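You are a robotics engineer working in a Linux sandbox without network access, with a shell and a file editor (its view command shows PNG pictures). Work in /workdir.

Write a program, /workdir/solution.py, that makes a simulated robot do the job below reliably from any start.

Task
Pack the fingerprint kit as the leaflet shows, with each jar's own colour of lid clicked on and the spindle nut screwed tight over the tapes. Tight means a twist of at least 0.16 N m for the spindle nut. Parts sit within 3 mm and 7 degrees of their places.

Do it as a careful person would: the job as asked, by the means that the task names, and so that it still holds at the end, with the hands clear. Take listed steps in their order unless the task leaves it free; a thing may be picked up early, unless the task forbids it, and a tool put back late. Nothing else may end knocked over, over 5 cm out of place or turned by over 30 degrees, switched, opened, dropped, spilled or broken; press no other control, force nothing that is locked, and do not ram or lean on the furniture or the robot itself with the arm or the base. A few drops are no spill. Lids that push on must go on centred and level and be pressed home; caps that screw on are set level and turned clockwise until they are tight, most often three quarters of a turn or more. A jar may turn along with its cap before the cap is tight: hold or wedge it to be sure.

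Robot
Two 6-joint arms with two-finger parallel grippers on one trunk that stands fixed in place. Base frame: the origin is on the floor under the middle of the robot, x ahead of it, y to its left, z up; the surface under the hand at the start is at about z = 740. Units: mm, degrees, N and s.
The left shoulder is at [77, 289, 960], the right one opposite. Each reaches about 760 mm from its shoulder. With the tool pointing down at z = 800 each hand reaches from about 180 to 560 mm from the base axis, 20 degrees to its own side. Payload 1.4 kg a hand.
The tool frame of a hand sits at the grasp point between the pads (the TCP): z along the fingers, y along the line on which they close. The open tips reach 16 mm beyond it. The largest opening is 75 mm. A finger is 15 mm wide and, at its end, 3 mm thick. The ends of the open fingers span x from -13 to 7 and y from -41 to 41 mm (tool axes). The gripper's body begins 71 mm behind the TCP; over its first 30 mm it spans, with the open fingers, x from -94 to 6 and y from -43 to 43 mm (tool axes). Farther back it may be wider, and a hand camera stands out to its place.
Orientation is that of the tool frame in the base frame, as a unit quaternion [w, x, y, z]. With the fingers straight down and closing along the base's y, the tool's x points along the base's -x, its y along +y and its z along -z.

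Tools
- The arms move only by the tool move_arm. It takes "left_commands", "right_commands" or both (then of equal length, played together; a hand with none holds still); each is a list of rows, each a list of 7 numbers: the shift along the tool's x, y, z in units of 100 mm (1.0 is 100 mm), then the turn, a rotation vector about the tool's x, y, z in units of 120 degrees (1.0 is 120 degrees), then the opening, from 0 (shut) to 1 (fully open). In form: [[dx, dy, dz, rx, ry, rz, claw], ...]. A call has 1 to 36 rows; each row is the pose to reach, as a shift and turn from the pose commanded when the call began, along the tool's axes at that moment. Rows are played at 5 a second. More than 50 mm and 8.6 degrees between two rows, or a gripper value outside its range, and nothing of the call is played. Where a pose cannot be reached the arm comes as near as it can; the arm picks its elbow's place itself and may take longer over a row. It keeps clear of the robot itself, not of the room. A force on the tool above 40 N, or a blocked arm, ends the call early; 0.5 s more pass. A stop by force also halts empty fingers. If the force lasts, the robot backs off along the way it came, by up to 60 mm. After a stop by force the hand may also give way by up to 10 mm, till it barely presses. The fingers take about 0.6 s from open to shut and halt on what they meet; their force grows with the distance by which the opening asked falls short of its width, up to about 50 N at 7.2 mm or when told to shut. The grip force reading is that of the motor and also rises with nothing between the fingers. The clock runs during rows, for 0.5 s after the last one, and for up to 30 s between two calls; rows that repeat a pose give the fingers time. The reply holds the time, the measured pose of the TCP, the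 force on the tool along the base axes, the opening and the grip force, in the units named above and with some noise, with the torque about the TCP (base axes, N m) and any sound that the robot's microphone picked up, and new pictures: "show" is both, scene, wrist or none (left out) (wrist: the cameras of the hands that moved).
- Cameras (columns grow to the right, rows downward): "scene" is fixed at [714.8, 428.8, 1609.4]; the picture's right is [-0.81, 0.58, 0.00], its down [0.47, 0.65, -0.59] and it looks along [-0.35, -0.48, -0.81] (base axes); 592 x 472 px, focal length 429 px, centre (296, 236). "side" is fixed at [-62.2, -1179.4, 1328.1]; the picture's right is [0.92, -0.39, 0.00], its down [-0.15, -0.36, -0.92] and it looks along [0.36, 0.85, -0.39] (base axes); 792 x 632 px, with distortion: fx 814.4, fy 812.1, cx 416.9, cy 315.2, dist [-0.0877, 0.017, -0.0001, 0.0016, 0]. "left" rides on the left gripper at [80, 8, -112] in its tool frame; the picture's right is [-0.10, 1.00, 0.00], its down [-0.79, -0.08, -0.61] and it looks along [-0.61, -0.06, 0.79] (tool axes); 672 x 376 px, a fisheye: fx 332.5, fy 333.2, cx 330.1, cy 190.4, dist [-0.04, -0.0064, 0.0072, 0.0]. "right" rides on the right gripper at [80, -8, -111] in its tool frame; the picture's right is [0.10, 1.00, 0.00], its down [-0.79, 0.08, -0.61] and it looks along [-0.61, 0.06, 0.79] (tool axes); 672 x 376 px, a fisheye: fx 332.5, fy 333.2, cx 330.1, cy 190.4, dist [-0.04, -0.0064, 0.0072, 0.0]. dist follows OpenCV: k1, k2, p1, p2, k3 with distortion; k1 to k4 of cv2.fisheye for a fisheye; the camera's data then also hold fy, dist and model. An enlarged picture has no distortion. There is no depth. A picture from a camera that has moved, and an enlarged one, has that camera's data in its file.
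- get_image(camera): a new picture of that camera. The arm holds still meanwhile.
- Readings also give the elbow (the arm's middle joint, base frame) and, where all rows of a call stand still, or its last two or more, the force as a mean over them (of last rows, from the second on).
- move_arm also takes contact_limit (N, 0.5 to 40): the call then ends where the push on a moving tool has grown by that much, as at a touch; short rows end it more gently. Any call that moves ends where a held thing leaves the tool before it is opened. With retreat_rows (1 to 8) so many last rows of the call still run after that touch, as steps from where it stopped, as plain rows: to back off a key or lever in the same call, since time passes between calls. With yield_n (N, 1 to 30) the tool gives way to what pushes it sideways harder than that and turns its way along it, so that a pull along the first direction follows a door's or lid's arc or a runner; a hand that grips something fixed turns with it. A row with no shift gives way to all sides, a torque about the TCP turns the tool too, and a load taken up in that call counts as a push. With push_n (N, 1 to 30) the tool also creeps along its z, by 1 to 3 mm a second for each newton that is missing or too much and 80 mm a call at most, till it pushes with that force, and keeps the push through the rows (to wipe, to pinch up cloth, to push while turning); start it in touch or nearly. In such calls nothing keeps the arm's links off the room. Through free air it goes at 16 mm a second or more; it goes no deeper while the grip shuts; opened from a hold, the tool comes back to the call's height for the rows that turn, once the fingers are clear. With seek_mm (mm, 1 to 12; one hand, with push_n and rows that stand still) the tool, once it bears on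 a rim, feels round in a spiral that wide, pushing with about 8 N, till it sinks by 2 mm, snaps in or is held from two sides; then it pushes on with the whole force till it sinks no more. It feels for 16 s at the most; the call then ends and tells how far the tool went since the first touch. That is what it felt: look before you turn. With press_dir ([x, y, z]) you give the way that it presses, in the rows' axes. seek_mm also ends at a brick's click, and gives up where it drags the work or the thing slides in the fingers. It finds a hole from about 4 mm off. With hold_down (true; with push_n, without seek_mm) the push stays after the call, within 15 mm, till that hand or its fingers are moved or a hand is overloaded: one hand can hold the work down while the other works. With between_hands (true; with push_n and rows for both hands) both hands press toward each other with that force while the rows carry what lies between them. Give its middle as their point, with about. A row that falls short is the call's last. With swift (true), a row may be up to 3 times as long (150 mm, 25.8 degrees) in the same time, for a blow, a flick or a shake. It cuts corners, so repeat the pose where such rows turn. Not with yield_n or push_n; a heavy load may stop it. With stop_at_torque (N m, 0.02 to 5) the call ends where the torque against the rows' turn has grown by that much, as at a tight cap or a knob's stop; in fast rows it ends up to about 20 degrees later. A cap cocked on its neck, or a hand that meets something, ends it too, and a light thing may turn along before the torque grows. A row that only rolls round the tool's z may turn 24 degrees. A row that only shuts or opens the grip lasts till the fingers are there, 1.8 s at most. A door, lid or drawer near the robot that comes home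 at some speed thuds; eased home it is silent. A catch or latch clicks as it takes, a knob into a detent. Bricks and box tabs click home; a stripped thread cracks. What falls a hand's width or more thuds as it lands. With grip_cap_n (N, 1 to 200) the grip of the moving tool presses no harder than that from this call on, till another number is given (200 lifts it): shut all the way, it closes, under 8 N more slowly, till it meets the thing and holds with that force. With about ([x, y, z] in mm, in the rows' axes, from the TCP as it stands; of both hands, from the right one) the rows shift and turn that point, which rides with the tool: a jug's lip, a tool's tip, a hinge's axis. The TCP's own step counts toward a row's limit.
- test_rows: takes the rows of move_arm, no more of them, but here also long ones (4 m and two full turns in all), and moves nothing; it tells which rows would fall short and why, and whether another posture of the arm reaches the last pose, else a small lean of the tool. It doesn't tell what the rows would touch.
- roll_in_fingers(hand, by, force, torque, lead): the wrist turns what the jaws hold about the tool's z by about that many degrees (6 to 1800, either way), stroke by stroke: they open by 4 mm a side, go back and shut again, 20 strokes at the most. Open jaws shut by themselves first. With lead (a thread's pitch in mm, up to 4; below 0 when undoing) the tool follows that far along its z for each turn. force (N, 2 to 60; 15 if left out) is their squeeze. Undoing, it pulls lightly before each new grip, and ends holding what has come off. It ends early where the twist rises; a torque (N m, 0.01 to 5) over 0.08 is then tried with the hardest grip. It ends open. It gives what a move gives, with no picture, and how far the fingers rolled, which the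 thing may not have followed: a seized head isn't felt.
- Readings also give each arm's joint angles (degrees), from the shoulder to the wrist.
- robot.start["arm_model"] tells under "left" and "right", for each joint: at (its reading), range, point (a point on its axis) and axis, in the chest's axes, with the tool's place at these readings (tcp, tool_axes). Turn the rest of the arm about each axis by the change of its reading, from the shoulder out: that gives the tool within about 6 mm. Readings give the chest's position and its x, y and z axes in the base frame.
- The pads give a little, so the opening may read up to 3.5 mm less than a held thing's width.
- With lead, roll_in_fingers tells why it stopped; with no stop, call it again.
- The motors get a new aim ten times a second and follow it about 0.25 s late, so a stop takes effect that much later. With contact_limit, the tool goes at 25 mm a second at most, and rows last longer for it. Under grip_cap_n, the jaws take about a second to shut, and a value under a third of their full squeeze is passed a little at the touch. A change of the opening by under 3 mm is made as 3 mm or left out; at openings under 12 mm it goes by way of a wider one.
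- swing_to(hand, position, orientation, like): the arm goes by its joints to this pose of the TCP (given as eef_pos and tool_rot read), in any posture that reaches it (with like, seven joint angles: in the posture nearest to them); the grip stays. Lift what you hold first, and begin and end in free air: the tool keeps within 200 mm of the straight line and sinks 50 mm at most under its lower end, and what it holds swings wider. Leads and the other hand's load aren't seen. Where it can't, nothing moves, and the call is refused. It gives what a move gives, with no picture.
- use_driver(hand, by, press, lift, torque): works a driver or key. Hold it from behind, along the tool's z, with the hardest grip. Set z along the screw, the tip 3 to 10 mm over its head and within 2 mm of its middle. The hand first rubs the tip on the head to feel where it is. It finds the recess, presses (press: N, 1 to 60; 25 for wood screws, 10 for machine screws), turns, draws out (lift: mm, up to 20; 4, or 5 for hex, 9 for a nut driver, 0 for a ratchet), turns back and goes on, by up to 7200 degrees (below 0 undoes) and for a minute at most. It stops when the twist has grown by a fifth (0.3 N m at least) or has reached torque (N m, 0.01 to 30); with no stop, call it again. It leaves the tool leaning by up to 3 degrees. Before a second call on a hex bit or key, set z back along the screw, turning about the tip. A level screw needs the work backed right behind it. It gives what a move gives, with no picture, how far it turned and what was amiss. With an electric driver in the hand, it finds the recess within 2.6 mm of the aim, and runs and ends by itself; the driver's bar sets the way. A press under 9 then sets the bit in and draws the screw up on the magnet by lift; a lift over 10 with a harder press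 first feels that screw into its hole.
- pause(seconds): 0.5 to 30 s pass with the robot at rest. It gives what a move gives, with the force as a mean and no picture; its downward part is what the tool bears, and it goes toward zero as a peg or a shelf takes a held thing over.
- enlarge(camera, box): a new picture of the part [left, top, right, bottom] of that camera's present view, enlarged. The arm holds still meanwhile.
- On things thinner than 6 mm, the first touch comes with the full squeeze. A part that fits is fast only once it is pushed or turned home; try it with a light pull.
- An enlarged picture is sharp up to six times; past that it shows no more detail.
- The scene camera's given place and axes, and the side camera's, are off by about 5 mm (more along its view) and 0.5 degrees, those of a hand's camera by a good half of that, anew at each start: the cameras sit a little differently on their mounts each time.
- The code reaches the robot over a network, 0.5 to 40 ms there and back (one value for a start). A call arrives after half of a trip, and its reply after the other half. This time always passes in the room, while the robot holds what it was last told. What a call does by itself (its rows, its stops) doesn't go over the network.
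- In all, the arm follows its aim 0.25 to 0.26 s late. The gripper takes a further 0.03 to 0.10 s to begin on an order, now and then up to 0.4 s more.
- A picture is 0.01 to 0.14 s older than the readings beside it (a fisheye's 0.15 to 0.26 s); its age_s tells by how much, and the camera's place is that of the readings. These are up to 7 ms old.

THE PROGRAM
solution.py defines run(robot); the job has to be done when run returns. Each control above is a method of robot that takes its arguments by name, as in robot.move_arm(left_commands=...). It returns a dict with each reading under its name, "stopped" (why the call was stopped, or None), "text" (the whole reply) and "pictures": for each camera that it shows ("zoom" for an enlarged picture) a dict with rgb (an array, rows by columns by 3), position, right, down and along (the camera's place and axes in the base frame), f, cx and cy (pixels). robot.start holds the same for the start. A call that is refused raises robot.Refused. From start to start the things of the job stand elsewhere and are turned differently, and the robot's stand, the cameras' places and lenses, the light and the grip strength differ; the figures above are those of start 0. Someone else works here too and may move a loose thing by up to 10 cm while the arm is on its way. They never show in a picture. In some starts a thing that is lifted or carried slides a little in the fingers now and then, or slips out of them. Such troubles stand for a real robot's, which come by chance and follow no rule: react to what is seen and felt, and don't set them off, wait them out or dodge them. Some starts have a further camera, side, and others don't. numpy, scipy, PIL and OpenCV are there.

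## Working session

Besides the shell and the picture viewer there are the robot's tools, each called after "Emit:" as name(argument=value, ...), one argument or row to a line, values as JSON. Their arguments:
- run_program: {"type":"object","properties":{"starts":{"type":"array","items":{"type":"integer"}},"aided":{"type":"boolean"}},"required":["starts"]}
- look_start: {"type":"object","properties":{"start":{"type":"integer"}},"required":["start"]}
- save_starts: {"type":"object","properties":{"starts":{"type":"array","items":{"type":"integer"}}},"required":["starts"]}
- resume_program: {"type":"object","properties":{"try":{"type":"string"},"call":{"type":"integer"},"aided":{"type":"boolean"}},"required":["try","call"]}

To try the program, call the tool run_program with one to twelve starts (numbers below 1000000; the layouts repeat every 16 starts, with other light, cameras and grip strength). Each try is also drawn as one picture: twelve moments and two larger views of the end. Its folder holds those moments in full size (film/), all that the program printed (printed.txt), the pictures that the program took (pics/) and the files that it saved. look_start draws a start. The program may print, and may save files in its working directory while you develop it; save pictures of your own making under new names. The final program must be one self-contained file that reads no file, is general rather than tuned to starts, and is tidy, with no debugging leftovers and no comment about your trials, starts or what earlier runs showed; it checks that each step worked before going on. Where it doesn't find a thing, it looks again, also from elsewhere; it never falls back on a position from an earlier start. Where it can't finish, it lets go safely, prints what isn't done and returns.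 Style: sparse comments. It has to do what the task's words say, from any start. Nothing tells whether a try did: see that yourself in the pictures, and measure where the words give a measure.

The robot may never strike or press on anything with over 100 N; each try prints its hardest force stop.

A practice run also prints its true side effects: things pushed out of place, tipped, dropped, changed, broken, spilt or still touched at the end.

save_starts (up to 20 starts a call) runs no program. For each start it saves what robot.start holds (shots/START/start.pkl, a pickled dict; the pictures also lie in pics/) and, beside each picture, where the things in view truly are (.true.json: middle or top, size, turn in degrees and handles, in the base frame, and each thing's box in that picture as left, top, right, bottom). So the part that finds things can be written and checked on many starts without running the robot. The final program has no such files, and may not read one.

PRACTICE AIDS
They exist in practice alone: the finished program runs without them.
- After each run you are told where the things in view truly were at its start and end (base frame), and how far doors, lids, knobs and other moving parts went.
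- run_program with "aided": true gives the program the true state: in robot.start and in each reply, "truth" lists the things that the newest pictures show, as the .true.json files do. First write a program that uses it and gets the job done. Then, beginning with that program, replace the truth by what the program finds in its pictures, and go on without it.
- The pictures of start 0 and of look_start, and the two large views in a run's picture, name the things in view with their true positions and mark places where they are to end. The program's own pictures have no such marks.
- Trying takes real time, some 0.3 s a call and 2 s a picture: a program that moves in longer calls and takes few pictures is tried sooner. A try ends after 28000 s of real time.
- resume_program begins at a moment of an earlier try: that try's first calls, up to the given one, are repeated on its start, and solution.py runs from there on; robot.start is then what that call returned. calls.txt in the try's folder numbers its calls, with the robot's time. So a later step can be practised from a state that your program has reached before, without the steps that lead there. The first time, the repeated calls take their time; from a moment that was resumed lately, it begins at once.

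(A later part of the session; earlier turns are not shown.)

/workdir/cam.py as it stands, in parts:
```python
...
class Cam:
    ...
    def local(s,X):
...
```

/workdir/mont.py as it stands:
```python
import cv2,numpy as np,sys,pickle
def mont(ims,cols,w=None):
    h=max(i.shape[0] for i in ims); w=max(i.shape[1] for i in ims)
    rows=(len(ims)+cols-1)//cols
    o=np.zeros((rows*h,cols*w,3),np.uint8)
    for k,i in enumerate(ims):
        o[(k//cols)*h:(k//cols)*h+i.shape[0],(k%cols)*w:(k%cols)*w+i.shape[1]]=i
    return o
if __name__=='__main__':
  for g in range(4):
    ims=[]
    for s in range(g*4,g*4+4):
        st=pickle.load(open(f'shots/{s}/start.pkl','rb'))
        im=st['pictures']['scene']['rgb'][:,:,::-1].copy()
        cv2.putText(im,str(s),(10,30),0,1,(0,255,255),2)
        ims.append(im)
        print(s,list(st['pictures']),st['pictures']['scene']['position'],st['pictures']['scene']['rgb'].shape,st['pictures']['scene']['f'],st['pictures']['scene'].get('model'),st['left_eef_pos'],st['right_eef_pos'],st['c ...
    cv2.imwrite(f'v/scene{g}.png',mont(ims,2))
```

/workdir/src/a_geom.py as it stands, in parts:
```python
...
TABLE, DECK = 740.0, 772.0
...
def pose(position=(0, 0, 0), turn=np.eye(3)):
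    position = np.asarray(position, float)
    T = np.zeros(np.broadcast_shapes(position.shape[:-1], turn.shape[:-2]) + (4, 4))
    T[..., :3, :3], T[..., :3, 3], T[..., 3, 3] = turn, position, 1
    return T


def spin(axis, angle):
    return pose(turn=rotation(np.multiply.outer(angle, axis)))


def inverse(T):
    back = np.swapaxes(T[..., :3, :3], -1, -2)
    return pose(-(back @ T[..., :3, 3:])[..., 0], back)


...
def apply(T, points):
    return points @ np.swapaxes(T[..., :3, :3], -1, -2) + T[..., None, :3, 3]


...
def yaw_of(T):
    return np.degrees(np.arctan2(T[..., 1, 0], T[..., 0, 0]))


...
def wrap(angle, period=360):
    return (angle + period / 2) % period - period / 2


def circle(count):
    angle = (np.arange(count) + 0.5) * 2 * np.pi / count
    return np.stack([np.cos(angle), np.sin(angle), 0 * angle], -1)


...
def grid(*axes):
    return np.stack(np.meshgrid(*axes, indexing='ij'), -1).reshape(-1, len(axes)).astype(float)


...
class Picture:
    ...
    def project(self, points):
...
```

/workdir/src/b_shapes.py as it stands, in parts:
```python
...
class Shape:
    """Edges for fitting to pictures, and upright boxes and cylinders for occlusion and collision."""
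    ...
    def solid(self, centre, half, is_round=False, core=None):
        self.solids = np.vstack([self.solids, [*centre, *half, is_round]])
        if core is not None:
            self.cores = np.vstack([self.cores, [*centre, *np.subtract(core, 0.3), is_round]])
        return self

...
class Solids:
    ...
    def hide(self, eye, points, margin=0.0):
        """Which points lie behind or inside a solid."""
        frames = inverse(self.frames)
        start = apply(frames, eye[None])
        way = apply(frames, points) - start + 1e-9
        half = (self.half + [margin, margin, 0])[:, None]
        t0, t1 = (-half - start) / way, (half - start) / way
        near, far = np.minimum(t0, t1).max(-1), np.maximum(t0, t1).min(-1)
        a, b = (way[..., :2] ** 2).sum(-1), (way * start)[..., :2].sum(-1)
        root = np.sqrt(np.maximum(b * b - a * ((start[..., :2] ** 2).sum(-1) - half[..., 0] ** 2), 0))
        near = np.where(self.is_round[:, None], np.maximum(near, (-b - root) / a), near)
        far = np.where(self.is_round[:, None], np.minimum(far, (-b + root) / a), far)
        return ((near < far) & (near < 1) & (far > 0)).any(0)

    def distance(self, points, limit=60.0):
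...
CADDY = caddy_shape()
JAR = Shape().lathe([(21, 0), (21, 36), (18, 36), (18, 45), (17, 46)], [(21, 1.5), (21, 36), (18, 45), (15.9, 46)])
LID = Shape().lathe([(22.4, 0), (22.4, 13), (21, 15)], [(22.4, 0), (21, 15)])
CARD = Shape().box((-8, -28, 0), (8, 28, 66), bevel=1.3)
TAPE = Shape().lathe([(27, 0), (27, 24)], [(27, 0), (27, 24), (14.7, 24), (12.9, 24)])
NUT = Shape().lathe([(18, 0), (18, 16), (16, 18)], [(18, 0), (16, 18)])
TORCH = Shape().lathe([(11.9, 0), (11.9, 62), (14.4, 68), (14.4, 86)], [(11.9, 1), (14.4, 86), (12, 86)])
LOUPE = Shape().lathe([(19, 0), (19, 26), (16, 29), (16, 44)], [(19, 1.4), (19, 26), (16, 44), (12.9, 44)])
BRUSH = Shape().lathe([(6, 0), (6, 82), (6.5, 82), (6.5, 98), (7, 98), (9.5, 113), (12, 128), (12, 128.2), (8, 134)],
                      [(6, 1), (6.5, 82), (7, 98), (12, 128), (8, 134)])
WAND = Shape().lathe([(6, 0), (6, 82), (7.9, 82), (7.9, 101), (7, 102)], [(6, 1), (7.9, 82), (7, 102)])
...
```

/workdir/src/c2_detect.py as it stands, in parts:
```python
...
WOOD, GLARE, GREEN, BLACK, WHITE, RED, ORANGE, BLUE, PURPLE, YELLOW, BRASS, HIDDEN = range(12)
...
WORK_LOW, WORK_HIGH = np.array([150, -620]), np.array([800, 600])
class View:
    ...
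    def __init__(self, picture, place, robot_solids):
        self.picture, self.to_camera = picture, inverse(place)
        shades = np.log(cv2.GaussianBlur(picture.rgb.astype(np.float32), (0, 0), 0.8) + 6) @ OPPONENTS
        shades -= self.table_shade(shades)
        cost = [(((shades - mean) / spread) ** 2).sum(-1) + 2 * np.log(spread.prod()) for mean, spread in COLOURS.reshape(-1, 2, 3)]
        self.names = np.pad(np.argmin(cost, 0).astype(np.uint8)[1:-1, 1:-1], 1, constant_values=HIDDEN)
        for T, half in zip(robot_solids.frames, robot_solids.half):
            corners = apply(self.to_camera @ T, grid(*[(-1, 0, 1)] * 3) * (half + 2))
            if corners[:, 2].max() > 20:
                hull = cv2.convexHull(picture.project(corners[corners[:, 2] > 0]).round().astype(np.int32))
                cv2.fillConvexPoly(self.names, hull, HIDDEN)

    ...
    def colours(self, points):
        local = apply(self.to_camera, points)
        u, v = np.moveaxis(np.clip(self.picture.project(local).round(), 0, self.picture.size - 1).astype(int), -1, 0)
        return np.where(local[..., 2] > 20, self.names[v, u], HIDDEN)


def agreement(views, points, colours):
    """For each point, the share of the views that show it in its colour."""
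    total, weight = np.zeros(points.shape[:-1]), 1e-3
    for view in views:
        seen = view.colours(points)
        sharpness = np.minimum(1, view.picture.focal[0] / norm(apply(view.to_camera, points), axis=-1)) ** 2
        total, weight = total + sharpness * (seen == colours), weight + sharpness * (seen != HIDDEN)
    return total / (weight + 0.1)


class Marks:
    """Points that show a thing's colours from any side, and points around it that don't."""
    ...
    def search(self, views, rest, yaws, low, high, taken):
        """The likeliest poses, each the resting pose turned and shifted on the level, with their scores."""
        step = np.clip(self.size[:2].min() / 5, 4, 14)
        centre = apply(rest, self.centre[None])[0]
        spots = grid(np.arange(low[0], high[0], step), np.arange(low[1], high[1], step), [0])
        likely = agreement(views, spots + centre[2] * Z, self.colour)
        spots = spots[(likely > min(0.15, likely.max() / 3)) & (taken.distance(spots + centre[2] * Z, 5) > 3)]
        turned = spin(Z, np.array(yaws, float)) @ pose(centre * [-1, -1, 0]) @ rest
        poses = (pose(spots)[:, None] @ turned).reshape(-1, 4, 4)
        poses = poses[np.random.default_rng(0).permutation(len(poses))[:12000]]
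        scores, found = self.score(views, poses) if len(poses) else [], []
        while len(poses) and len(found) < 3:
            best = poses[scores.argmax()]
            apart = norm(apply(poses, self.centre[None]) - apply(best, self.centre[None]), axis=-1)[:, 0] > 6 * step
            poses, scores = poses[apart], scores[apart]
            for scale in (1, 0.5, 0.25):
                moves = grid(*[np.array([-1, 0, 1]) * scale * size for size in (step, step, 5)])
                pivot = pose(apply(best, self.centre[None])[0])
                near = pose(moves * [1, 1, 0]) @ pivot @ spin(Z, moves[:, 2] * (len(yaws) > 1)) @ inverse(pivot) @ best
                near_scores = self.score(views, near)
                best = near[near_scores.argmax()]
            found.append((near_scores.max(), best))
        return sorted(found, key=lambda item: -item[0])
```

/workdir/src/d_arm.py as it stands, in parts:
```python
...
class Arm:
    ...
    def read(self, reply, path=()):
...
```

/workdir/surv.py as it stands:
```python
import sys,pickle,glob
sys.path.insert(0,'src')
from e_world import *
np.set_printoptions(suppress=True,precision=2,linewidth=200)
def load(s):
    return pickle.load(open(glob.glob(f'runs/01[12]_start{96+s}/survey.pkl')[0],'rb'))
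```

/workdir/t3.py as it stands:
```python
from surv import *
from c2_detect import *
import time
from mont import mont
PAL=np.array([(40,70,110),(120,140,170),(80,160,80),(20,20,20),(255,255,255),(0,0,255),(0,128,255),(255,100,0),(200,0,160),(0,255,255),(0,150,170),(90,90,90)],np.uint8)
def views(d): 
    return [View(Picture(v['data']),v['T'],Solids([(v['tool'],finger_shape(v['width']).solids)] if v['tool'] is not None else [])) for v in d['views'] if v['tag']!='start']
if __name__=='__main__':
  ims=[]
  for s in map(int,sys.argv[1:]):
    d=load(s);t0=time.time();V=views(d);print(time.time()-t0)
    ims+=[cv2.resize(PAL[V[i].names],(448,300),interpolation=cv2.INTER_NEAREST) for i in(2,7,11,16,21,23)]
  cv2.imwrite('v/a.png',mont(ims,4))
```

View /workdir/v/a.png

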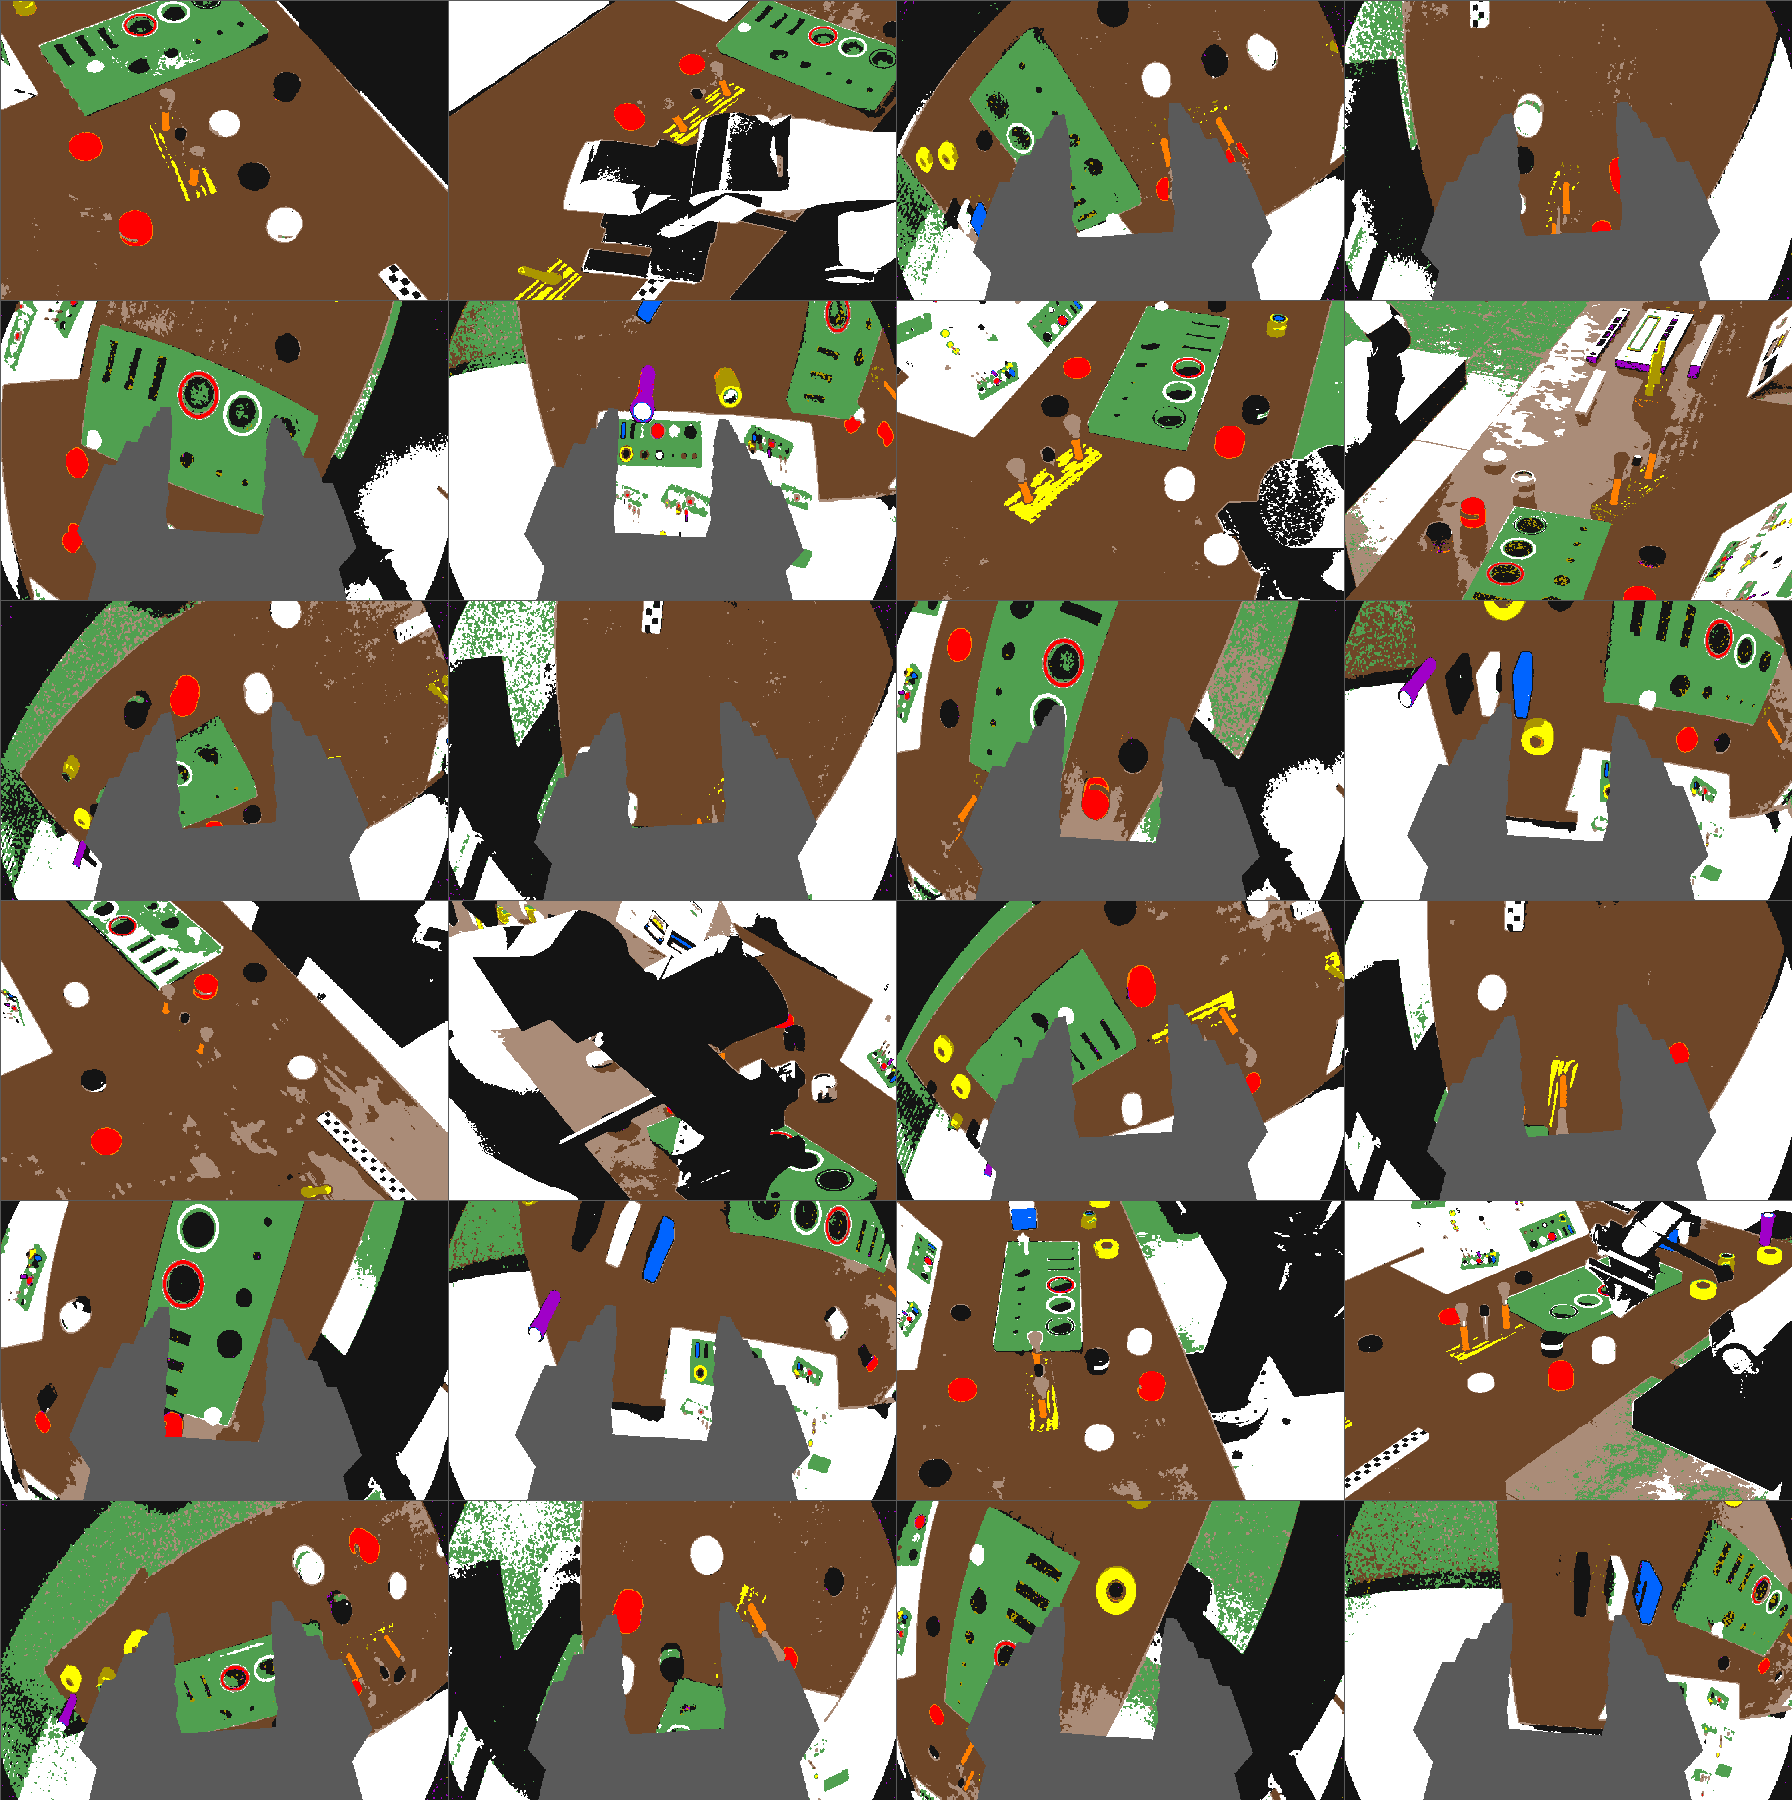

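```bash
cd /workdir && cat > t4.py <<'E'
from t3 import *
M=dict(caddy=Marks(CADDY,GREEN,(-12,0),[(RED,5+24*c,-40+24*s,0) for c,s,_ in circle(4)]+[(WHITE,-60+24.5*c,-40+24.5*s,0) for c,s,_ in circle(4)]+[(BLACK,-125,-40,0),(BLACK,53,42,0)]))
PL=[('blue',CARD,BLUE,748,(16,66)),('whitec',CARD,WHITE,748,(16,66)),('blackc',CARD,BLACK,748,(16,66)),('b1',BRUSH,ORANGE,746,(24,78)),('b2',BRUSH,ORANGE,746,(24,78)),
('torch',TORCH,PURPLE,740,(0,70)),('t1',TAPE,YELLOW,740,(8,24)),('t2',TAPE,YELLOW,740,(8,24)),('loupe',LOUPE,BRASS,740,(0,32)),
('jk',JAR,BLACK,740,(0,46)),('jw',JAR,WHITE,740,(0,46)),('jr',JAR,RED,740,(0,46)),('lk',LID,BLACK,740,(0,15)),('lw',LID,WHITE,740,(0,15)),('lr',LID,RED,740,(0,15)),('nut',NUT,BLACK,740,(0,18)),('wand',WAND,BLACK,746,(82,102))]
for n,sh,c,z,h in PL:M[n]=Marks(sh,c,h)
out={}
for s in map(int,sys.argv[1:]):
    d=load(s);V=views(d);t0=time.time();TT=np.array([t['centre'] for t in d['truth']])
    f=M['caddy'].search(V,pose([0,0,DECK]),range(0,360,12),WORK_LOW,WORK_HIGH,Solids([]))
    t=d['truth'][0];print(s,'caddy',[round(a,2) for a,_ in f],f[0][1][:2,3]-t['centre'][:2],wrap(yaw_of(f[0][1])-t['yaw']).round(1),'%.1fs'%(time.time()-t0))
    f=M['caddy'].search(V[:1],pose([0,0,DECK]),range(0,360,12),WORK_LOW,WORK_HIGH,Solids([]))
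    print('   scene only',[round(a,2) for a,_ in f],f[0][1][:2,3]-t['centre'][:2],wrap(yaw_of(f[0][1])-t['yaw']).round(1))
    taken=[(pose([*t['centre'][:2],DECK])@spin(Z,t['yaw']),CADDY.solids)];line='   ';out[s]={}
    for n,sh,c,z,h in PL:
        f=M[n].search(V,pose([0,0,z]),range(0,180,15) if sh is CARD else [0],WORK_LOW,WORK_HIGH,Solids(taken))
        if not f: line+=' %s NONE'%n;continue
        e=norm(TT[:,:2]-f[0][1][:2,3],axis=1).min();taken.append((f[0][1],sh.solids));out[s][n]=f[0][1]
        line+=' %s %.2f/%.2f(%s)'%(n,f[0][0],f[1][0] if len(f)>1 else 0,'%.0f'%e if n not in('lr','nut') else '%.0f,%.0f'%tuple(f[0][1][:2,3]))
    print(line,'%.1fs'%(time.time()-t0))
pickle.dump(out,open('det%s.pkl'%sys.argv[1],'wb'))
E
(python3 t4.py 0 1 2 3 4 5 6 7 > v/o1.txt 2>&1 &  python3 t4.py 8 9 10 11 12 13 14 15 > v/o2.txt 2>&1; wait); cat v/o1.txt v/o2.txt | sed 's/np.float64//g'
```

```text
0 caddy [(1.28), (0.57), (0.56)] [1.5 0.5] -0.5 3.0s
   scene only [(0.89), (0.52), (0.42)] [1.5 0.5] -1.2
    blue 0.58/0.38(1) whitec 0.49/0.37(2) blackc 0.43/0.42(12) b1 0.71/0.69(3) b2 0.69/0.47(2) torch 0.70/0.13(1) t1 0.67/0.65(5) t2 0.65/0.37(6) loupe 0.68/0.37(4) jk 0.59/0.55(138) jw 0.62/0.59(1) jr 0.74/0.67(2) lk 0.79/0.51(6) lw 0.58/0.58(155) lr 0.92/0.63(562,115) nut 0.42/0.30(247,143) wand 0.92/0.49(1) 15.0s
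1 caddy [(1.28), (0.59), (0.54)] [0. 1.] 0.2 2.8s
   scene only [(0.67), (0.41), (0.39)] [-3.5  4.5] -178.5
    blue 0.64/0.39(3) whitec 0.49/0.33(4) blackc 0.55/0.41(1) b1 0.71/0.69(3) b2 0.70/0.69(0) torch 0.61/0.09(2) t1 0.65/0.59(8) t2 0.59/0.58(4) loupe 0.60/0.14(6) jk 0.78/0.57(4) jw 0.76/0.65(4) jr 0.78/0.66(1) lk 0.91/0.88(66) lw 0.96/0.58(4) lr 0.92/0.47(546,173) nut 0.76/0.47(704,294) wand 0.85/0.35(2) 14.8s
2 caddy [(0.93), (0.57), (0.52)] [-2.  -5.5] 179.2 2.8s
   scene only [(0.88), (0.52), (0.47)] [1.5 1.5] 1.7
    blue 0.62/0.40(0) whitec 0.44/0.38(3) blackc 0.52/0.37(3) b1 0.73/0.64(2) b2 0.71/0.64(3) torch 0.61/0.22(6) t1 0.68/0.63(7) t2 0.63/0.57(11) loupe 0.61/0.17(1) jk 0.66/0.57(7) jw 0.58/0.51(2) jr 0.67/0.57(4) lk 0.93/0.88(72) lw 0.63/0.56(325) lr 0.91/0.61(638,-56) nut 0.74/0.34(632,51) wand 0.69/0.34(2) 14.1s
3 caddy [(0.81), (0.5), (0.47)] [-1.  6.] 178.2 2.8s
   scene only [(0.8), (0.55), (0.43)] [2.5 2.5] 2.7
    blue 0.48/0.43(3) whitec 0.38/0.28(3) blackc 0.51/0.35(4) b1 0.78/0.77(1) b2 0.77/0.72(3) torch 0.68/0.28(1) t1 0.57/0.54(4) t2 0.54/0.47(8) loupe 0.70/0.25(6) jk 0.65/0.37(6) jw 0.54/0.47(4) jr 0.70/0.50(3) lk 0.76/0.67(3) lw 0.75/0.62(6) lr 0.87/0.59(490,-159) nut 0.69/0.40(643,-469) wand 0.80/0.39(2) 14.2s
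4 caddy [(0.93), (0.65), (0.59)] [-4.5  5. ] -178.3 2.8s
   scene only [(0.75), (0.42), (0.41)] [-1.  5.] 0.5
    blue 0.65/0.44(2) whitec 0.61/0.34(5) blackc 0.48/0.40(3) b1 0.72/0.68(2) b2 0.70/0.68(2) torch 0.67/0.08(2) t1 0.69/0.66(5) t2 0.66/0.52(5) loupe 0.43/0.11(4) jk 0.78/0.71(3) jw 0.76/0.66(4) jr 0.75/0.73(6) lk 0.96/0.88(2) lw 0.87/0.59(7) lr 0.97/0.67(269,106) nut 0.88/0.50(380,-359) wand 0.87/0.45(1) 14.7s
5 caddy [(1.19), (0.66), (0.49)] [-0.5  2. ] -2.2 2.7s
   scene only [(0.79), (0.5), (0.39)] [-4.   5.5] 0.2
    blue 0.57/0.37(1) whitec 0.40/0.32(8) blackc 0.54/0.33(3) b1 0.76/0.69(3) b2 0.75/0.69(2) torch 0.68/0.15(3) t1 0.68/0.55(6) t2 0.55/0.53(7) loupe 0.61/0.34(5) jk 0.51/0.48(183) jw 0.57/0.45(4) jr 0.59/0.51(4) lk 0.84/0.67(179) lw 0.59/0.46(7) lr 0.80/0.63(627,247) nut 0.57/0.36(614,352) wand 0.66/0.38(2) 14.5s
6 caddy [(0.86), (0.68), (0.48)] [2. 8.] 178.2 2.5s
   scene only [(0.71), (0.48), (0.41)] [2. 1.] 0.7
    blue 0.44/0.28(1) whitec 0.42/0.42(178) blackc 0.51/0.43(1) b1 0.74/0.61(2) b2 0.72/0.61(2) torch 0.67/0.22(4) t1 0.43/0.36(9) t2 0.39/0.36(12) loupe 0.69/0.32(4) jk 0.47/0.42(128) jw 0.49/0.47(130) jr 0.63/0.33(4) lk 0.85/0.81(126) lw 0.73/0.57(6) lr 0.62/0.52(213,-49) nut 0.62/0.35(206,298) wand 0.69/0.36(2) 14.0s
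7 caddy [(1.03), (0.48), (0.45)] [-1.  -0.5] 0.2 2.8s
   scene only [(0.76), (0.44), (0.36)] [-4.5 -0.5] 2.8
    blue 0.59/0.37(3) whitec 0.55/0.33(3) blackc 0.49/0.38(1) b1 0.51/0.48(3) b2 0.49/0.48(1) torch 0.68/0.14(2) t1 0.69/0.68(6) t2 0.68/0.27(7) loupe 0.59/0.20(6) jk 0.67/0.61(4) jw 0.70/0.57(3) jr 0.58/0.37(3) lk 0.87/0.77(130) lw 0.85/0.53(7) lr 0.58/0.47(665,316) nut 0.67/0.36(253,149) wand 0.57/0.40(3) 16.3s
8 caddy [(1.22), (0.64), (0.62)] [0.5 0. ] -0.2 2.9s
   scene only [(0.61), (0.44), (0.32)] [0.5 3.5] -0.2
    blue 0.61/0.39(2) whitec 0.47/0.35(4) blackc 0.61/0.39(2) b1 0.74/0.67(2) b2 0.71/0.67(2) torch 0.68/0.11(2) t1 0.70/0.68(4) t2 0.68/0.68(3) loupe 0.57/0.21(5) jk 0.57/0.56(6) jw 0.60/0.59(4) jr 0.71/0.58(2) lk 0.89/0.58(3) lw 0.91/0.54(5) lr 0.85/0.57(278,415) nut 0.58/0.43(247,-490) wand 0.81/0.37(1) 14.6s
9 caddy [(1.31), (0.7), (0.58)] [0.5 0. ] 0.2 2.8s
   scene only [(0.71), (0.36), (0.34)] [4. 0.] 1.0
    blue 0.60/0.37(1) whitec 0.46/0.34(1) blackc 0.43/0.29(2) b1 0.77/0.70(1) b2 0.76/0.70(1) torch 0.71/0.24(1) t1 0.67/0.65(6) t2 0.65/0.59(9) loupe 0.64/0.22(7) jk 0.71/0.50(1) jw 0.68/0.64(6) jr 0.79/0.56(2) lk 0.80/0.69(5) lw 0.95/0.65(4) lr 0.88/0.65(681,213) nut 0.66/0.45(589,-465) wand 0.84/0.34(1) 14.5s
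10 caddy [(1.22), (0.54), (0.54)] [-1.5 -1.5] -0.0 2.7s
   scene only [(0.82), (0.34), (0.33)] [-1.5 -1.5] -0.8
    blue 0.61/0.37(1) whitec 0.43/0.38(1) blackc 0.47/0.38(2) b1 0.73/0.73(1) b2 0.73/0.69(2) torch 0.69/0.19(1) t1 0.70/0.55(5) t2 0.55/0.54(6) loupe 0.65/0.16(4) jk 0.70/0.52(2) jw 0.64/0.62(4) jr 0.76/0.61(5) lk 0.83/0.76(122) lw 0.95/0.52(5) lr 0.89/0.73(560,500) nut 0.57/0.29(305,453) wand 0.75/0.32(1) 14.2s
11 caddy [(0.99), (0.56), (0.53)] [ 0.  -0.5] 2.8 2.7s
   scene only [(0.67), (0.41), (0.31)] [ 0.  -0.5] -176.0
    blue 0.43/0.28(1) whitec 0.40/0.36(2) blackc 0.41/0.34(1) b1 0.72/0.64(1) b2 0.68/0.64(3) torch 0.71/0.28(4) t1 0.55/0.40(5) t2 0.40/0.40(14) loupe 0.41/0.32(2) jk 0.64/0.55(5) jw 0.67/0.65(3) jr 0.77/0.50(3) lk 0.69/0.59(102) lw 0.63/0.62(4) lr 0.73/0.72(226,61) nut 0.76/0.51(262,329) wand 0.85/0.31(0) 14.9s
12 caddy [(0.92), (0.67), (0.52)] [-3.5  2. ] 177.8 2.7s
   scene only [(0.91), (0.5), (0.39)] [ 0.  -1.5] -0.3
    blue 0.64/0.48(1) whitec 0.40/0.38(15) blackc 0.60/0.38(2) b1 0.76/0.66(3) b2 0.73/0.66(3) torch 0.63/0.17(2) t1 0.69/0.68(5) t2 0.68/0.59(5) loupe 0.63/0.24(2) jk 0.71/0.54(4) jw 0.58/0.56(4) jr 0.58/0.43(105) lk 0.92/0.64(94) lw 0.88/0.61(4) lr 0.73/0.40(327,162) nut 0.48/0.41(431,172) wand 0.75/0.37(2) 14.3s
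13 caddy [(0.78), (0.47), (0.47)] [-4.5  8.5] 178.2 2.8s
   scene only [(0.66), (0.46), (0.39)] [2.5 8.5] 179.5
    blue 0.40/0.37(3) whitec 0.43/0.38(221) blackc 0.40/0.36(17) b1 0.72/0.64(1) b2 0.64/0.27(2) torch 0.67/0.17(5) t1 0.66/0.63(7) t2 0.63/0.51(9) loupe 0.53/0.09(4) jk 0.55/0.51(6) jw 0.66/0.64(4) jr 0.69/0.43(4) lk 0.88/0.84(167) lw 0.91/0.54(5) lr 0.81/0.69(694,314) nut 0.75/0.31(728,478) wand 0.84/0.32(1) 16.1s
14 caddy [(1.24), (0.59), (0.56)] [-1.5 -2. ] -1.8 2.6s
   scene only [(0.76), (0.42), (0.37)] [-1.5  1.5] 0.7
    blue 0.59/0.37(1) whitec 0.51/0.34(1) blackc 0.54/0.31(2) b1 0.73/0.72(1) b2 0.72/0.70(1) torch 0.72/0.15(2) t1 0.70/0.68(5) t2 0.68/0.47(8) loupe 0.69/0.26(4) jk 0.64/0.57(0) jw 0.57/0.54(5) jr 0.60/0.57(108) lk 0.94/0.75(86) lw 0.57/0.53(158) lr 0.88/0.52(392,269) nut 0.68/0.36(442,397) wand 0.85/0.35(1) 14.5s
15 caddy [(1.02), (0.54), (0.44)] [-0.5  2. ] 2.2 2.8s
   scene only [(1.01), (0.54), (0.39)] [-0.5  2. ] 2.2
    blue 0.62/0.37(3) whitec 0.53/0.44(4) blackc 0.60/0.30(3) b1 0.50/0.49(2) b2 0.50/0.49(2) torch 0.71/0.24(2) t1 0.60/0.56(6) t2 0.56/0.46(8) loupe 0.63/0.28(6) jk 0.55/0.55(5) jw 0.51/0.42(5) jr 0.67/0.46(6) lk 0.75/0.46(97) lw 0.62/0.54(5) lr 0.69/0.47(240,59) nut 0.45/0.43(355,231) wand 0.69/0.39(2) 15.8s
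```

```bash
cd /workdir && python3 - <<'E'
s=open('src/b_shapes.py').read()
s=s.replace("start = apply(frames, eye[None])","start = apply(frames, np.atleast_2d(eye))")
open('src/b_shapes.py','w').write(s)
s=open('src/c2_detect.py').read()
s=s[:s.index('def agreement')]
s=s.replace("self.picture, self.to_camera = picture, inverse(place)","self.picture, self.eye, self.to_camera = picture, place[:3, 3], inverse(place)")
s=s.replace('''        return np.where(local[..., 2] > 20, self.names[v, u], HIDDEN)
''','''        names = np.where(local[..., 2] > 20, self.names[v, u], HIDDEN)
        return names, (names != HIDDEN) * np.minimum(1, self.picture.focal[0] / norm(local, axis=-1)) ** 2
''')
s+='''class Patch:
    """The part of a thing that has one colour, as an upright box or cylinder."""

    def __init__(self, colour, half, bottom, top, is_round=True):
        self.colour, self.centre, self.half = colour, (bottom + top) / 2 * Z, np.array([*half, (top - bottom) / 2])
        self.body = Solids([(pose(), Shape().solid(self.centre, self.half, is_round).solids)])
        self.step = np.clip(np.median(self.half) / 3, 4, 16)
        lattice = np.outer(np.arange(100), 1.22074 ** -np.arange(1, 4)) % 1
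        self.points = self.centre + (2 * lattice - 1) * (self.half + 2 * self.step)

    def overlap(self, views, poses):
        """Intersection over union of the patch's outline and its colour."""
        points, both, either = apply(poses, self.points), 0, 1.0
        for view in views:
            names, weights = view.colours(points)
            if weights.any():
                eyes = np.repeat(apply(inverse(poses), view.eye[None]), len(self.points), 1)
                inside = self.body.hide(eyes.reshape(-1, 3), (3 * self.points - 2 * eyes).reshape(-1, 3)).reshape(names.shape)
                both = both + (weights * (inside & (names == self.colour))).sum(1)
                either = either + (weights * (inside | (names == self.colour))).sum(1)
        return both / either + np.zeros(len(poses))

    def spots(self, views, height, low, high, taken):
        xs, ys = np.arange(low[0], high[0], self.step), np.arange(low[1], high[1], self.step)
        spots, total, weight = grid(xs, ys, [height]), 0, 0.1
        for names, weights in (view.colours(spots) for view in views):
            total, weight = total + weights * (names == self.colour), weight + weights
        share = (total / weight).reshape(len(xs), len(ys))
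        peaks = cv2.blur(share, (3, 3)) - cv2.blur(share, (int(4 * self.half.max() / self.step) | 1,) * 2)
        order = np.argsort(-np.where(taken.distance(spots, 5) > 3, peaks.ravel(), -1))
        return spots[order[:250]]

    def search(self, views, rest, yaws, low, high, taken):
        """The likeliest poses, each the resting pose turned and shifted on the level, with their overlaps."""
        centre = apply(rest, self.centre[None])[0]
        spots = self.spots(views, centre[2], low, high, taken)[::1 + len(yaws) // 4]
        place = lambda rows: pose(rows[:, :3]) @ spin(Z, rows[:, 3]) @ pose(-centre) @ rest
        rows = np.array([(*spot, yaw) for spot in spots for yaw in yaws])
        scores, found = self.overlap(views, place(rows)), []
        while len(rows) and len(found) < 4:
            best = rows[scores.argmax()]
            apart = norm(rows[:, :2] - best[:2], axis=1) > 6 * self.step
            rows, scores = rows[apart], scores[apart]
            moves = grid(*[(-self.step, 0, self.step)] * 2, [0], (-6, 0, 6) if len(yaws) > 1 else [0])
            for scale in (1, 1, 0.5, 0.25):
                near = self.overlap(views, place(best + scale * moves))
                best = best + scale * moves[near.argmax()]
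            found.append((near.max(), place(best[None])[0]))
        return sorted(found, key=lambda item: -item[0])
'''
open('src/c2_detect.py','w').write(s)
E
cat > t4.py <<'E'
from t3 import *
CP=Patch(GREEN,(170,80),-32,0,False)
card=lambda c:(CARD,Patch(c,(8,28),14,66,False),748);jar=lambda c:(JAR,Patch(c,(20.5,20.5),0,44),740);lid=lambda c:(LID,Patch(c,(22.4,22.4),0,15),740)
brush=(BRUSH,Patch(ORANGE,(6,6),20,82),746);tape=(TAPE,Patch(YELLOW,(27,27),0,24),740)
PL=dict(blue=card(BLUE),whitec=card(WHITE),blackc=card(BLACK),b1=brush,b2=brush,torch=(TORCH,Patch(PURPLE,(12.5,12.5),0,84),740),t1=tape,t2=tape,loupe=(LOUPE,Patch(BRASS,(19,19),0,40),740),
jk=jar(BLACK),jw=jar(WHITE),jr=jar(RED),lk=lid(BLACK),lw=lid(WHITE),lr=lid(RED),nut=(NUT,Patch(BLACK,(18,18),0,18),740),wand=(WAND,Patch(BLACK,(8,8),82,102),746))
IDX=dict(blue=[9],whitec=[7],blackc=[8],b1=[4,5],b2=[4,5],torch=[10],t1=[12,13],t2=[12,13],loupe=[11],jk=[1],jw=[2],jr=[3],lk=[14],lw=[15],wand=[6])
out={}
for s in map(int,sys.argv[1:]):
    d=load(s);V=views(d);t0=time.time();TT=np.array([t['centre'] for t in d['truth']]);t=d['truth'][0]
    f=CP.search(V[:1],pose([0,0,DECK]),range(0,180,12),WORK_LOW,WORK_HIGH,Solids([]))
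    print(s,'scene only',[round(a,2) for a,_ in f],f[0][1][:2,3]-t['centre'][:2],wrap(yaw_of(f[0][1])-t['yaw'],180).round(1))
    taken=[(pose([*t['centre'][:2],DECK])@spin(Z,t['yaw']),CADDY.solids)];line='   ';out[s]={}
    F={n:p.search(V,pose([0,0,z]),range(0,180,20) if sh is CARD else [0],WORK_LOW,WORK_HIGH,Solids(taken)) for n,(sh,p,z) in PL.items()}
    while F:
        n=max(F,key=lambda n:F[n][0][0] if F[n] else -1);f=F.pop(n)
        if not f: line+=' %s NONE'%n;continue
        out[s][n]=T=f[0][1]
        for m in F:F[m]=[c for c in F[m] if norm(c[1][:2,3]-T[:2,3])>30]
        e=norm(TT[IDX[n],:2]-T[:2,3],axis=1).min() if n in IDX else 0
        line+=' %s %.2f/%.2f(%s)'%(n,f[0][0],f[1][0] if len(f)>1 else 0,'%.0f'%e+'!!!'*int(e>6) if n not in('lr','nut') else '%.0f,%.0f'%tuple(T[:2,3]))
    print(line,'%.1fs'%(time.time()-t0))
pickle.dump(out,open('det%s.pkl'%sys.argv[1],'wb'))
E
export OMP_NUM_THREADS=1; (python3 t4.py 0 1 2 3 4 5 6 7 > v/o1.txt 2>&1 &  python3 t4.py 8 9 10 11 12 13 14 15 > v/o2.txt 2>&1; wait); cat v/o1.txt v/o2.txt | sed 's/np.float64//g;s/0\././g'
```

```text
0 scene only [(.8), (.75), (.74), (.68)] [-1.  .] 4.0
    nut .91/.65(300,-182) lr .89/.72(564,115) blue .88/.06(2) jr .82/.14(1) whitec .80/.58(4) blackc .79/.58(4) wand .79/.47(1) torch .79/.61(2) lw .70/.58(3) b1 .69/.69(2) b2 .69/.26(1) t1 .68/.68(2) t2 .68/.18(3) jw .67/.65(3) lk .64/.48(5) loupe .62/.50(1) jk .59/.00(3) 9.1s
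1 scene only [(.78), (.68), (.66), (.55)] [ . -2.] -9.0
    jr .89/.62(1) lr .89/.18(546,175) lw .86/.63(1) nut .86/.77(540,-167) blue .83/.08(3) jw .82/.62(2) lk .81/.65(2) jk .78/.57(3) blackc .72/.56(1) t1 .70/.62(2) b1 .69/.69(1) b2 .69/.34(1) torch .68/.48(0) wand .68/.44(1) whitec .67/.59(2) t2 .62/.00(1) loupe .55/.32(1) 9.6s
2 scene only [(.82), (.75), (.61), (.55)] [ 1. 1.] 3.0
    lr .92/.63(633,-53) nut .87/.76(450,-328) blue .84/.48(2) jr .82/.49(2) lk .79/.57(1) b1 .75/.69(0) t1 .75/.75(1) t2 .75/.12(1) lw .73/.52(3) jk .72/.59(2) blackc .70/.59(2) b2 .69/.39(1) torch .67/.56(2) wand .65/.48(2) whitec .62/.61(4) jw .60/.58(520!!!) loupe .57/.35(1) 9.5s
3 scene only [(.77), (.76), (.74), (.73)] [ 137. -545.] -84.5
    lr .88/.63(492,-159) jr .84/.51(1) torch .76/.59(2) b1 .72/.70(2) blackc .72/.59(2) b2 .70/.32(1) blue .70/.35(3) wand .70/.48(1) nut .70/.64(642,-470) lw .70/.50(2) jk .69/.51(4) loupe .69/.46(2) lk .65/.42(2) jw .62/.58(3) t1 .57/.49(4) whitec .56/.56(493!!!) t2 .49/.00(7!!!) 9.7s
4 scene only [(.76), (.75), (.74), (.57)] [  85. -548.] 83.5
    lr .90/.70(269,104) lw .88/.60(2) jr .87/.14(3) lk .86/.70(2) blue .86/.08(1) nut .86/.64(382,-359) jw .80/.61(2) jk .79/.53(3) blackc .79/.52(1) wand .76/.44(1) whitec .75/.59(2) t1 .75/.72(2) t2 .72/.27(3) torch .70/.50(1) b1 .69/.68(1) b2 .68/.34(0) loupe .40/.28(2) 9.7s
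5 scene only [(.81), (.7), (.63), (.57)] [-259. -577.] 49.5
    lr .86/.61(628,241) nut .82/.67(753,-310) jr .80/.43(1) blue .78/.06(1) b1 .75/.64(1) torch .74/.63(1) blackc .74/.58(2) whitec .72/.56(1) lk .66/.46(1) b2 .64/.23(1) t1 .64/.50(1) jw .59/.59(3) jk .57/.56(425!!!) wand .56/.45(1) loupe .52/.28(5) lw .50/.50(454!!!) t2 .50/.00(5) 9.6s
6 scene only [(.81), (.79), (.63), (.59)] [ 3. -1.] .5
    nut .85/.62(318,-323) blackc .73/.58(4) b1 .72/.56(1) torch .71/.51(2) lw .71/.52(2) jr .69/.36(2) lk .63/.42(4) blue .63/.37(3) loupe .63/.32(1) wand .61/.50(2) whitec .60/.55(950!!!) jw .59/.58(690!!!) lr .57/.20(212,-47) b2 .56/.27(1) jk .53/.49(5) t1 .42/.30(2) t2 .30/.00(4) 9.4s
7 scene only [(.78), (.74), (.71), (.7)] [-5. 2.] .5
    nut .86/.63(302,-510) blue .80/.08(2) torch .79/.50(3) jw .77/.63(3) blackc .76/.57(3) whitec .75/.57(1) lw .74/.54(3) jk .73/.54(8!!!) lk .68/.42(1) t1 .67/.67(3) t2 .67/.25(3) jr .62/.37(2) lr .56/.21(665,319) loupe .55/.21(1) wand .51/.46(1) b1 .47/.45(2) b2 .45/.18(1) 9.6s
8 scene only [(.77), (.67), (.59), (.43)] [  5. -18.] 2.0
    jr .86/.56(0) lk .83/.51(2) lr .77/.17(277,416) blackc .76/.58(1) lw .75/.51(4) blue .75/.07(1) t1 .71/.64(1) wand .68/.44(2) jk .67/.47(2) b1 .67/.66(1) b2 .66/.22(2) torch .65/.49(1) t2 .64/.12(4) jw .63/.59(3) loupe .59/.34(4) nut .58/.00(243,-488) whitec .56/.54(474!!!) 8.9s
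9 scene only [(.74), (.64), (.54), (.51)] [  2. -1.] 3.0
    lw .89/.63(2) jr .89/.61(1) lr .88/.11(682,213) blue .83/.07(1) jk .77/.52(2) jw .77/.63(2) t1 .76/.71(1) wand .74/.41(1) torch .74/.58(1) nut .73/.63(590,-462) t2 .71/.12(2) lk .71/.40(1) b1 .70/.65(1) loupe .65/.41(4) b2 .65/.37(1) whitec .61/.58(7!!!) blackc .57/.56(7!!!) 9.5s
10 scene only [(.75), (.69), (.62), (.61)] [17. -6.] 11.0
    lr .91/.70(561,494) jr .87/.46(2) lw .87/.54(2) blue .79/.08(2) blackc .77/.59(3) torch .76/.57(1) jk .75/.52(3) nut .75/.57(300,-70) jw .72/.62(3) t1 .71/.58(3) b1 .70/.64(1) whitec .69/.56(3) b2 .64/.00(1) wand .64/.44(1) lk .62/.38(4) t2 .58/.00(1) loupe .54/.00(1) 9.6s
11 scene only [(.83), (.72), (.66), (.65)] [ . 3.] 2.5
    lw .88/.64(2) lk .84/.59(3) jr .82/.51(1) torch .82/.60(1) jw .81/.61(2) wand .78/.45(1) nut .72/.59(204,-236) b1 .70/.62(1) lr .69/.14(230,58) whitec .64/.58(2) t1 .62/.40(2) jk .62/.52(5) b2 .62/.00(3) blackc .61/.61(500!!!) blue .57/.21(6!!!) t2 .40/.00(1) loupe .38/.29(1) 9.6s
12 scene only [(.79), (.73), (.67), (.52)] [-322. -481.] 1.5
    jk .86/.53(1) nut .86/.55(300,-173) lr .85/.44(331,151) blue .84/.13(2) b1 .80/.70(1) lw .79/.55(2) blackc .79/.57(1) torch .70/.49(3) b2 .70/.26(1) t1 .70/.68(0) t2 .68/.21(2) wand .65/.52(2) jw .64/.64(729!!!) whitec .60/.59(482!!!) loupe .59/.45(1) jr .54/.32(1) lk .54/.00(1) 9.6s
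13 scene only [(.83), (.68), (.62), (.51)] [ 1. -1.] .5
    lw .92/.66(2) jr .89/.51(2) nut .86/.78(690,102) lk .83/.54(2) lr .82/.22(689,313) jw .82/.65(1) torch .81/.59(3) wand .81/.48(1) t1 .79/.74(2) b1 .76/.68(1) t2 .74/.00(3) jk .70/.49(1) b2 .68/.00(0) whitec .62/.60(373!!!) blue .61/.47(3) blackc .56/.55(812!!!) loupe .51/.41(3) 9.6s
14 scene only [(.81), (.75), (.72), (.67)] [-5. 21.] 2.0
    lr .93/.52(393,259) nut .87/.68(279,-362) lw .84/.56(1) blue .83/.08(1) torch .81/.53(1) whitec .77/.58(2) blackc .77/.54(1) t1 .73/.65(2) jk .70/.59(2) lk .69/.45(4) b1 .68/.67(1) wand .68/.48(1) b2 .67/.35(1) t2 .65/.11(2) loupe .64/.40(3) jw .63/.61(419!!!) jr .62/.15(1) 9.6s
15 scene only [(.82), (.77), (.77), (.57)] [ 137. -586.] -87.0
    lk .88/.58(1) jr .86/.63(0) blue .83/.47(4) blackc .77/.58(2) whitec .75/.59(2) nut .71/.54(201,-154) torch .69/.56(1) lr .67/.46(245,61) jk .64/.53(4) jw .63/.61(552!!!) wand .62/.47(1) lw .57/.54(2) t1 .57/.53(1) t2 .53/.13(7!!!) loupe .52/.24(4) b1 .49/.49(1) b2 .49/.26(1) 9.6s
```

```bash
cd /workdir && python3 - <<'E'
s=open('src/c2_detect.py').read()
a=s.index('    def overlap');b=s.index('    def spots')
s=s[:a]+'''    def match(self, views, poses):
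        """How much more of the patch's outline has its colour than of what lies around it."""
        points, sums = apply(poses, self.points), np.zeros((2, 2, len(poses)))
        for view in views:
            names, weights = view.colours(points)
            if weights.any():
                eyes = np.repeat(apply(inverse(poses), view.eye[None]), len(self.points), 1)
                inside = self.body.hide(eyes.reshape(-1, 3), (3 * self.points - 2 * eyes).reshape(-1, 3)).reshape(names.shape)
                weights = weights * np.array([inside, ~inside])
                sums += [(weights * (names == self.colour)).sum(-1), weights.sum(-1)]
        return sums[0, 0] / (sums[1, 0] + 0.5) - (sums[0, 1] + 0.25) / (sums[1, 1] + 0.5)

'''+s[b:]
s=s.replace('self.overlap','self.match').replace('with their overlaps','with their scores').replace("(self.half + 2 * self.step)","(self.half + 2.5 * self.step)")
open('src/c2_detect.py','w').write(s)
E
export OMP_NUM_THREADS=1; (python3 t4.py 0 1 2 3 4 5 6 7 > v/o1.txt 2>&1 &  python3 t4.py 8 9 10 11 12 13 14 15 > v/o2.txt 2>&1; wait); cat v/o1.txt v/o2.txt | sed 's/np.float64//g;s/0\././g' | python3 -c "
import sys,re
for l in sys.stdin:
    if 'scene' in l: print(l.strip()[:90],end=' | ')
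    else: print(' '.join(m.group(0) for m in re.finditer(r'(\w+) ([-.\d]+)/([-.\d]+)\((.*?)\)',l) if '!' in m.group(4) or float(m.group(2))<.45 or m.group(1)=='nut'))"
```

```text
0 scene only [(.79), (.56), (.46), (.39)] [-1.  .] 2.5 | nut .91/.71(298,-182)
1 scene only [(.77), (.47), (.41), (.36)] [-4.  6.] 1.5 | nut .88/.81(540,-167)
2 scene only [(.87), (.48), (.46), (.45)] [ 1. 1.] .0 | nut .90/.80(450,-329) jw .53/.50(519!!!)
3 scene only [(.68), (.63), (.51), (.51)] [ 1. 15.] -8.0 | nut .69/.65(642,-468)
4 scene only [(.64), (.58), (.45), (.39)] [-7. 48.] 5.5 | nut .87/.69(382,-359) loupe .39/.24(1)
5 scene only [(.68), (.63), (.62), (.46)] [-283. -557.] 81.0 | nut .85/.67(753,-308)
6 scene only [(.87), (.63), (.56), (.42)] [-1. 11.] .5 | nut .84/.67(318,-326) jw .54/.49(684!!!) whitec .49/.44(929!!!) jk .48/.00(6!!!) t1 .43/.27(4) t2 .27/.00(2)
7 scene only [(.81), (.45), (.36), (.34)] [-1.  .] -1.0 | nut .87/.61(303,-510) jk .71/.45(6!!!) b2 .44/.23(1)
8 scene only [(.67), (.58), (.56), (.34)] [1. 6.] -5.5 | nut .59/.00(242,-488)
9 scene only [(.68), (.63), (.56), (.4)] [2. 6.] .0 | nut .73/.20(590,-461)
10 scene only [(.84), (.55), (.51), (.43)] [-7.  2.] 5.0 | nut .79/.67(300,-68)
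11 scene only [(.83), (.61), (.46), (.37)] [-4. -2.] -.5 | nut .71/.55(200,-238) t2 .38/.00(2) loupe .37/.18(3)
12 scene only [(.77), (.61), (.56), (.42)] [  2. -13.] .0 | nut .86/.73(298,-174) jw .64/.62(719!!!)
13 scene only [(.83), (.63), (.61), (.39)] [1. 7.] -1.0 | nut .87/.52(690,102) blackc .55/.39(7!!!) whitec .51/.51(230!!!)
14 scene only [(.73), (.45), (.44), (.39)] [-5. 17.] -1.0 | nut .87/.68(279,-362)
15 scene only [(.86), (.57), (.51), (.5)] [  1. -1.] -1.5 | nut .68/.45(200,-154)
```

```bash
cd /workdir
cat > t5.py <<'E'
from t3 import *
from scipy.optimize import least_squares
# corners clicked on the montage v/leaf.png (side zoom, 480 px wide): bottom-left, top-left, top-right, bottom-right
C={1:[(135,151),None,(424,159),(288,322)],4:[(110,234),(158,51),(445,186),(359,361)],5:[(152,175),(241,13),(408,170),(285,346)],13:[(98,318),(16,119),(239,40),(305,217)],3:[(107,262),(200,83),(394,128),(243,381)]}
for s,c in C.items():
    v=[v for v in load(s)['views'] if v['src']=='side'][-1];p=Picture(v['data']);k=[i for i in range(4) if c[i]]
    def res(x):
        T=pose([x[0],x[1],740])@spin(Z,x[2])@spin(Y,x[5]);P=np.array([(0,1,0),(0,1,1),(0,-1,1),(0,-1,0)])*[1,x[3]/2,x[4]]
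        return np.r_[(p.project(apply(inverse(v['T'])@T,P[k]))-np.array([c[i] for i in k])*792/480).ravel(),(x[5]-25)*.01]
    r=least_squares(res,[650,0,0,400,280,25]);print(s,r.x,abs(r.fun).max())
E
python3 t5.py
```

```text
1 [705.63  41.18  -0.46 417.29 296.89  30.83] 0.05827790359137637
4 [622.13 -28.43  -9.8  421.49 299.93  30.69] 0.8436966589590611
5 [691.08   8.49   1.52 433.94 303.83  28.11] 2.8640505061754773
13 [755.47  35.1   -6.1  418.6  299.76  29.67] 0.8657656357770307
3 [ 548.67 -116.72    0.75  419.01  301.83   29.38] 1.8106035289478655
```

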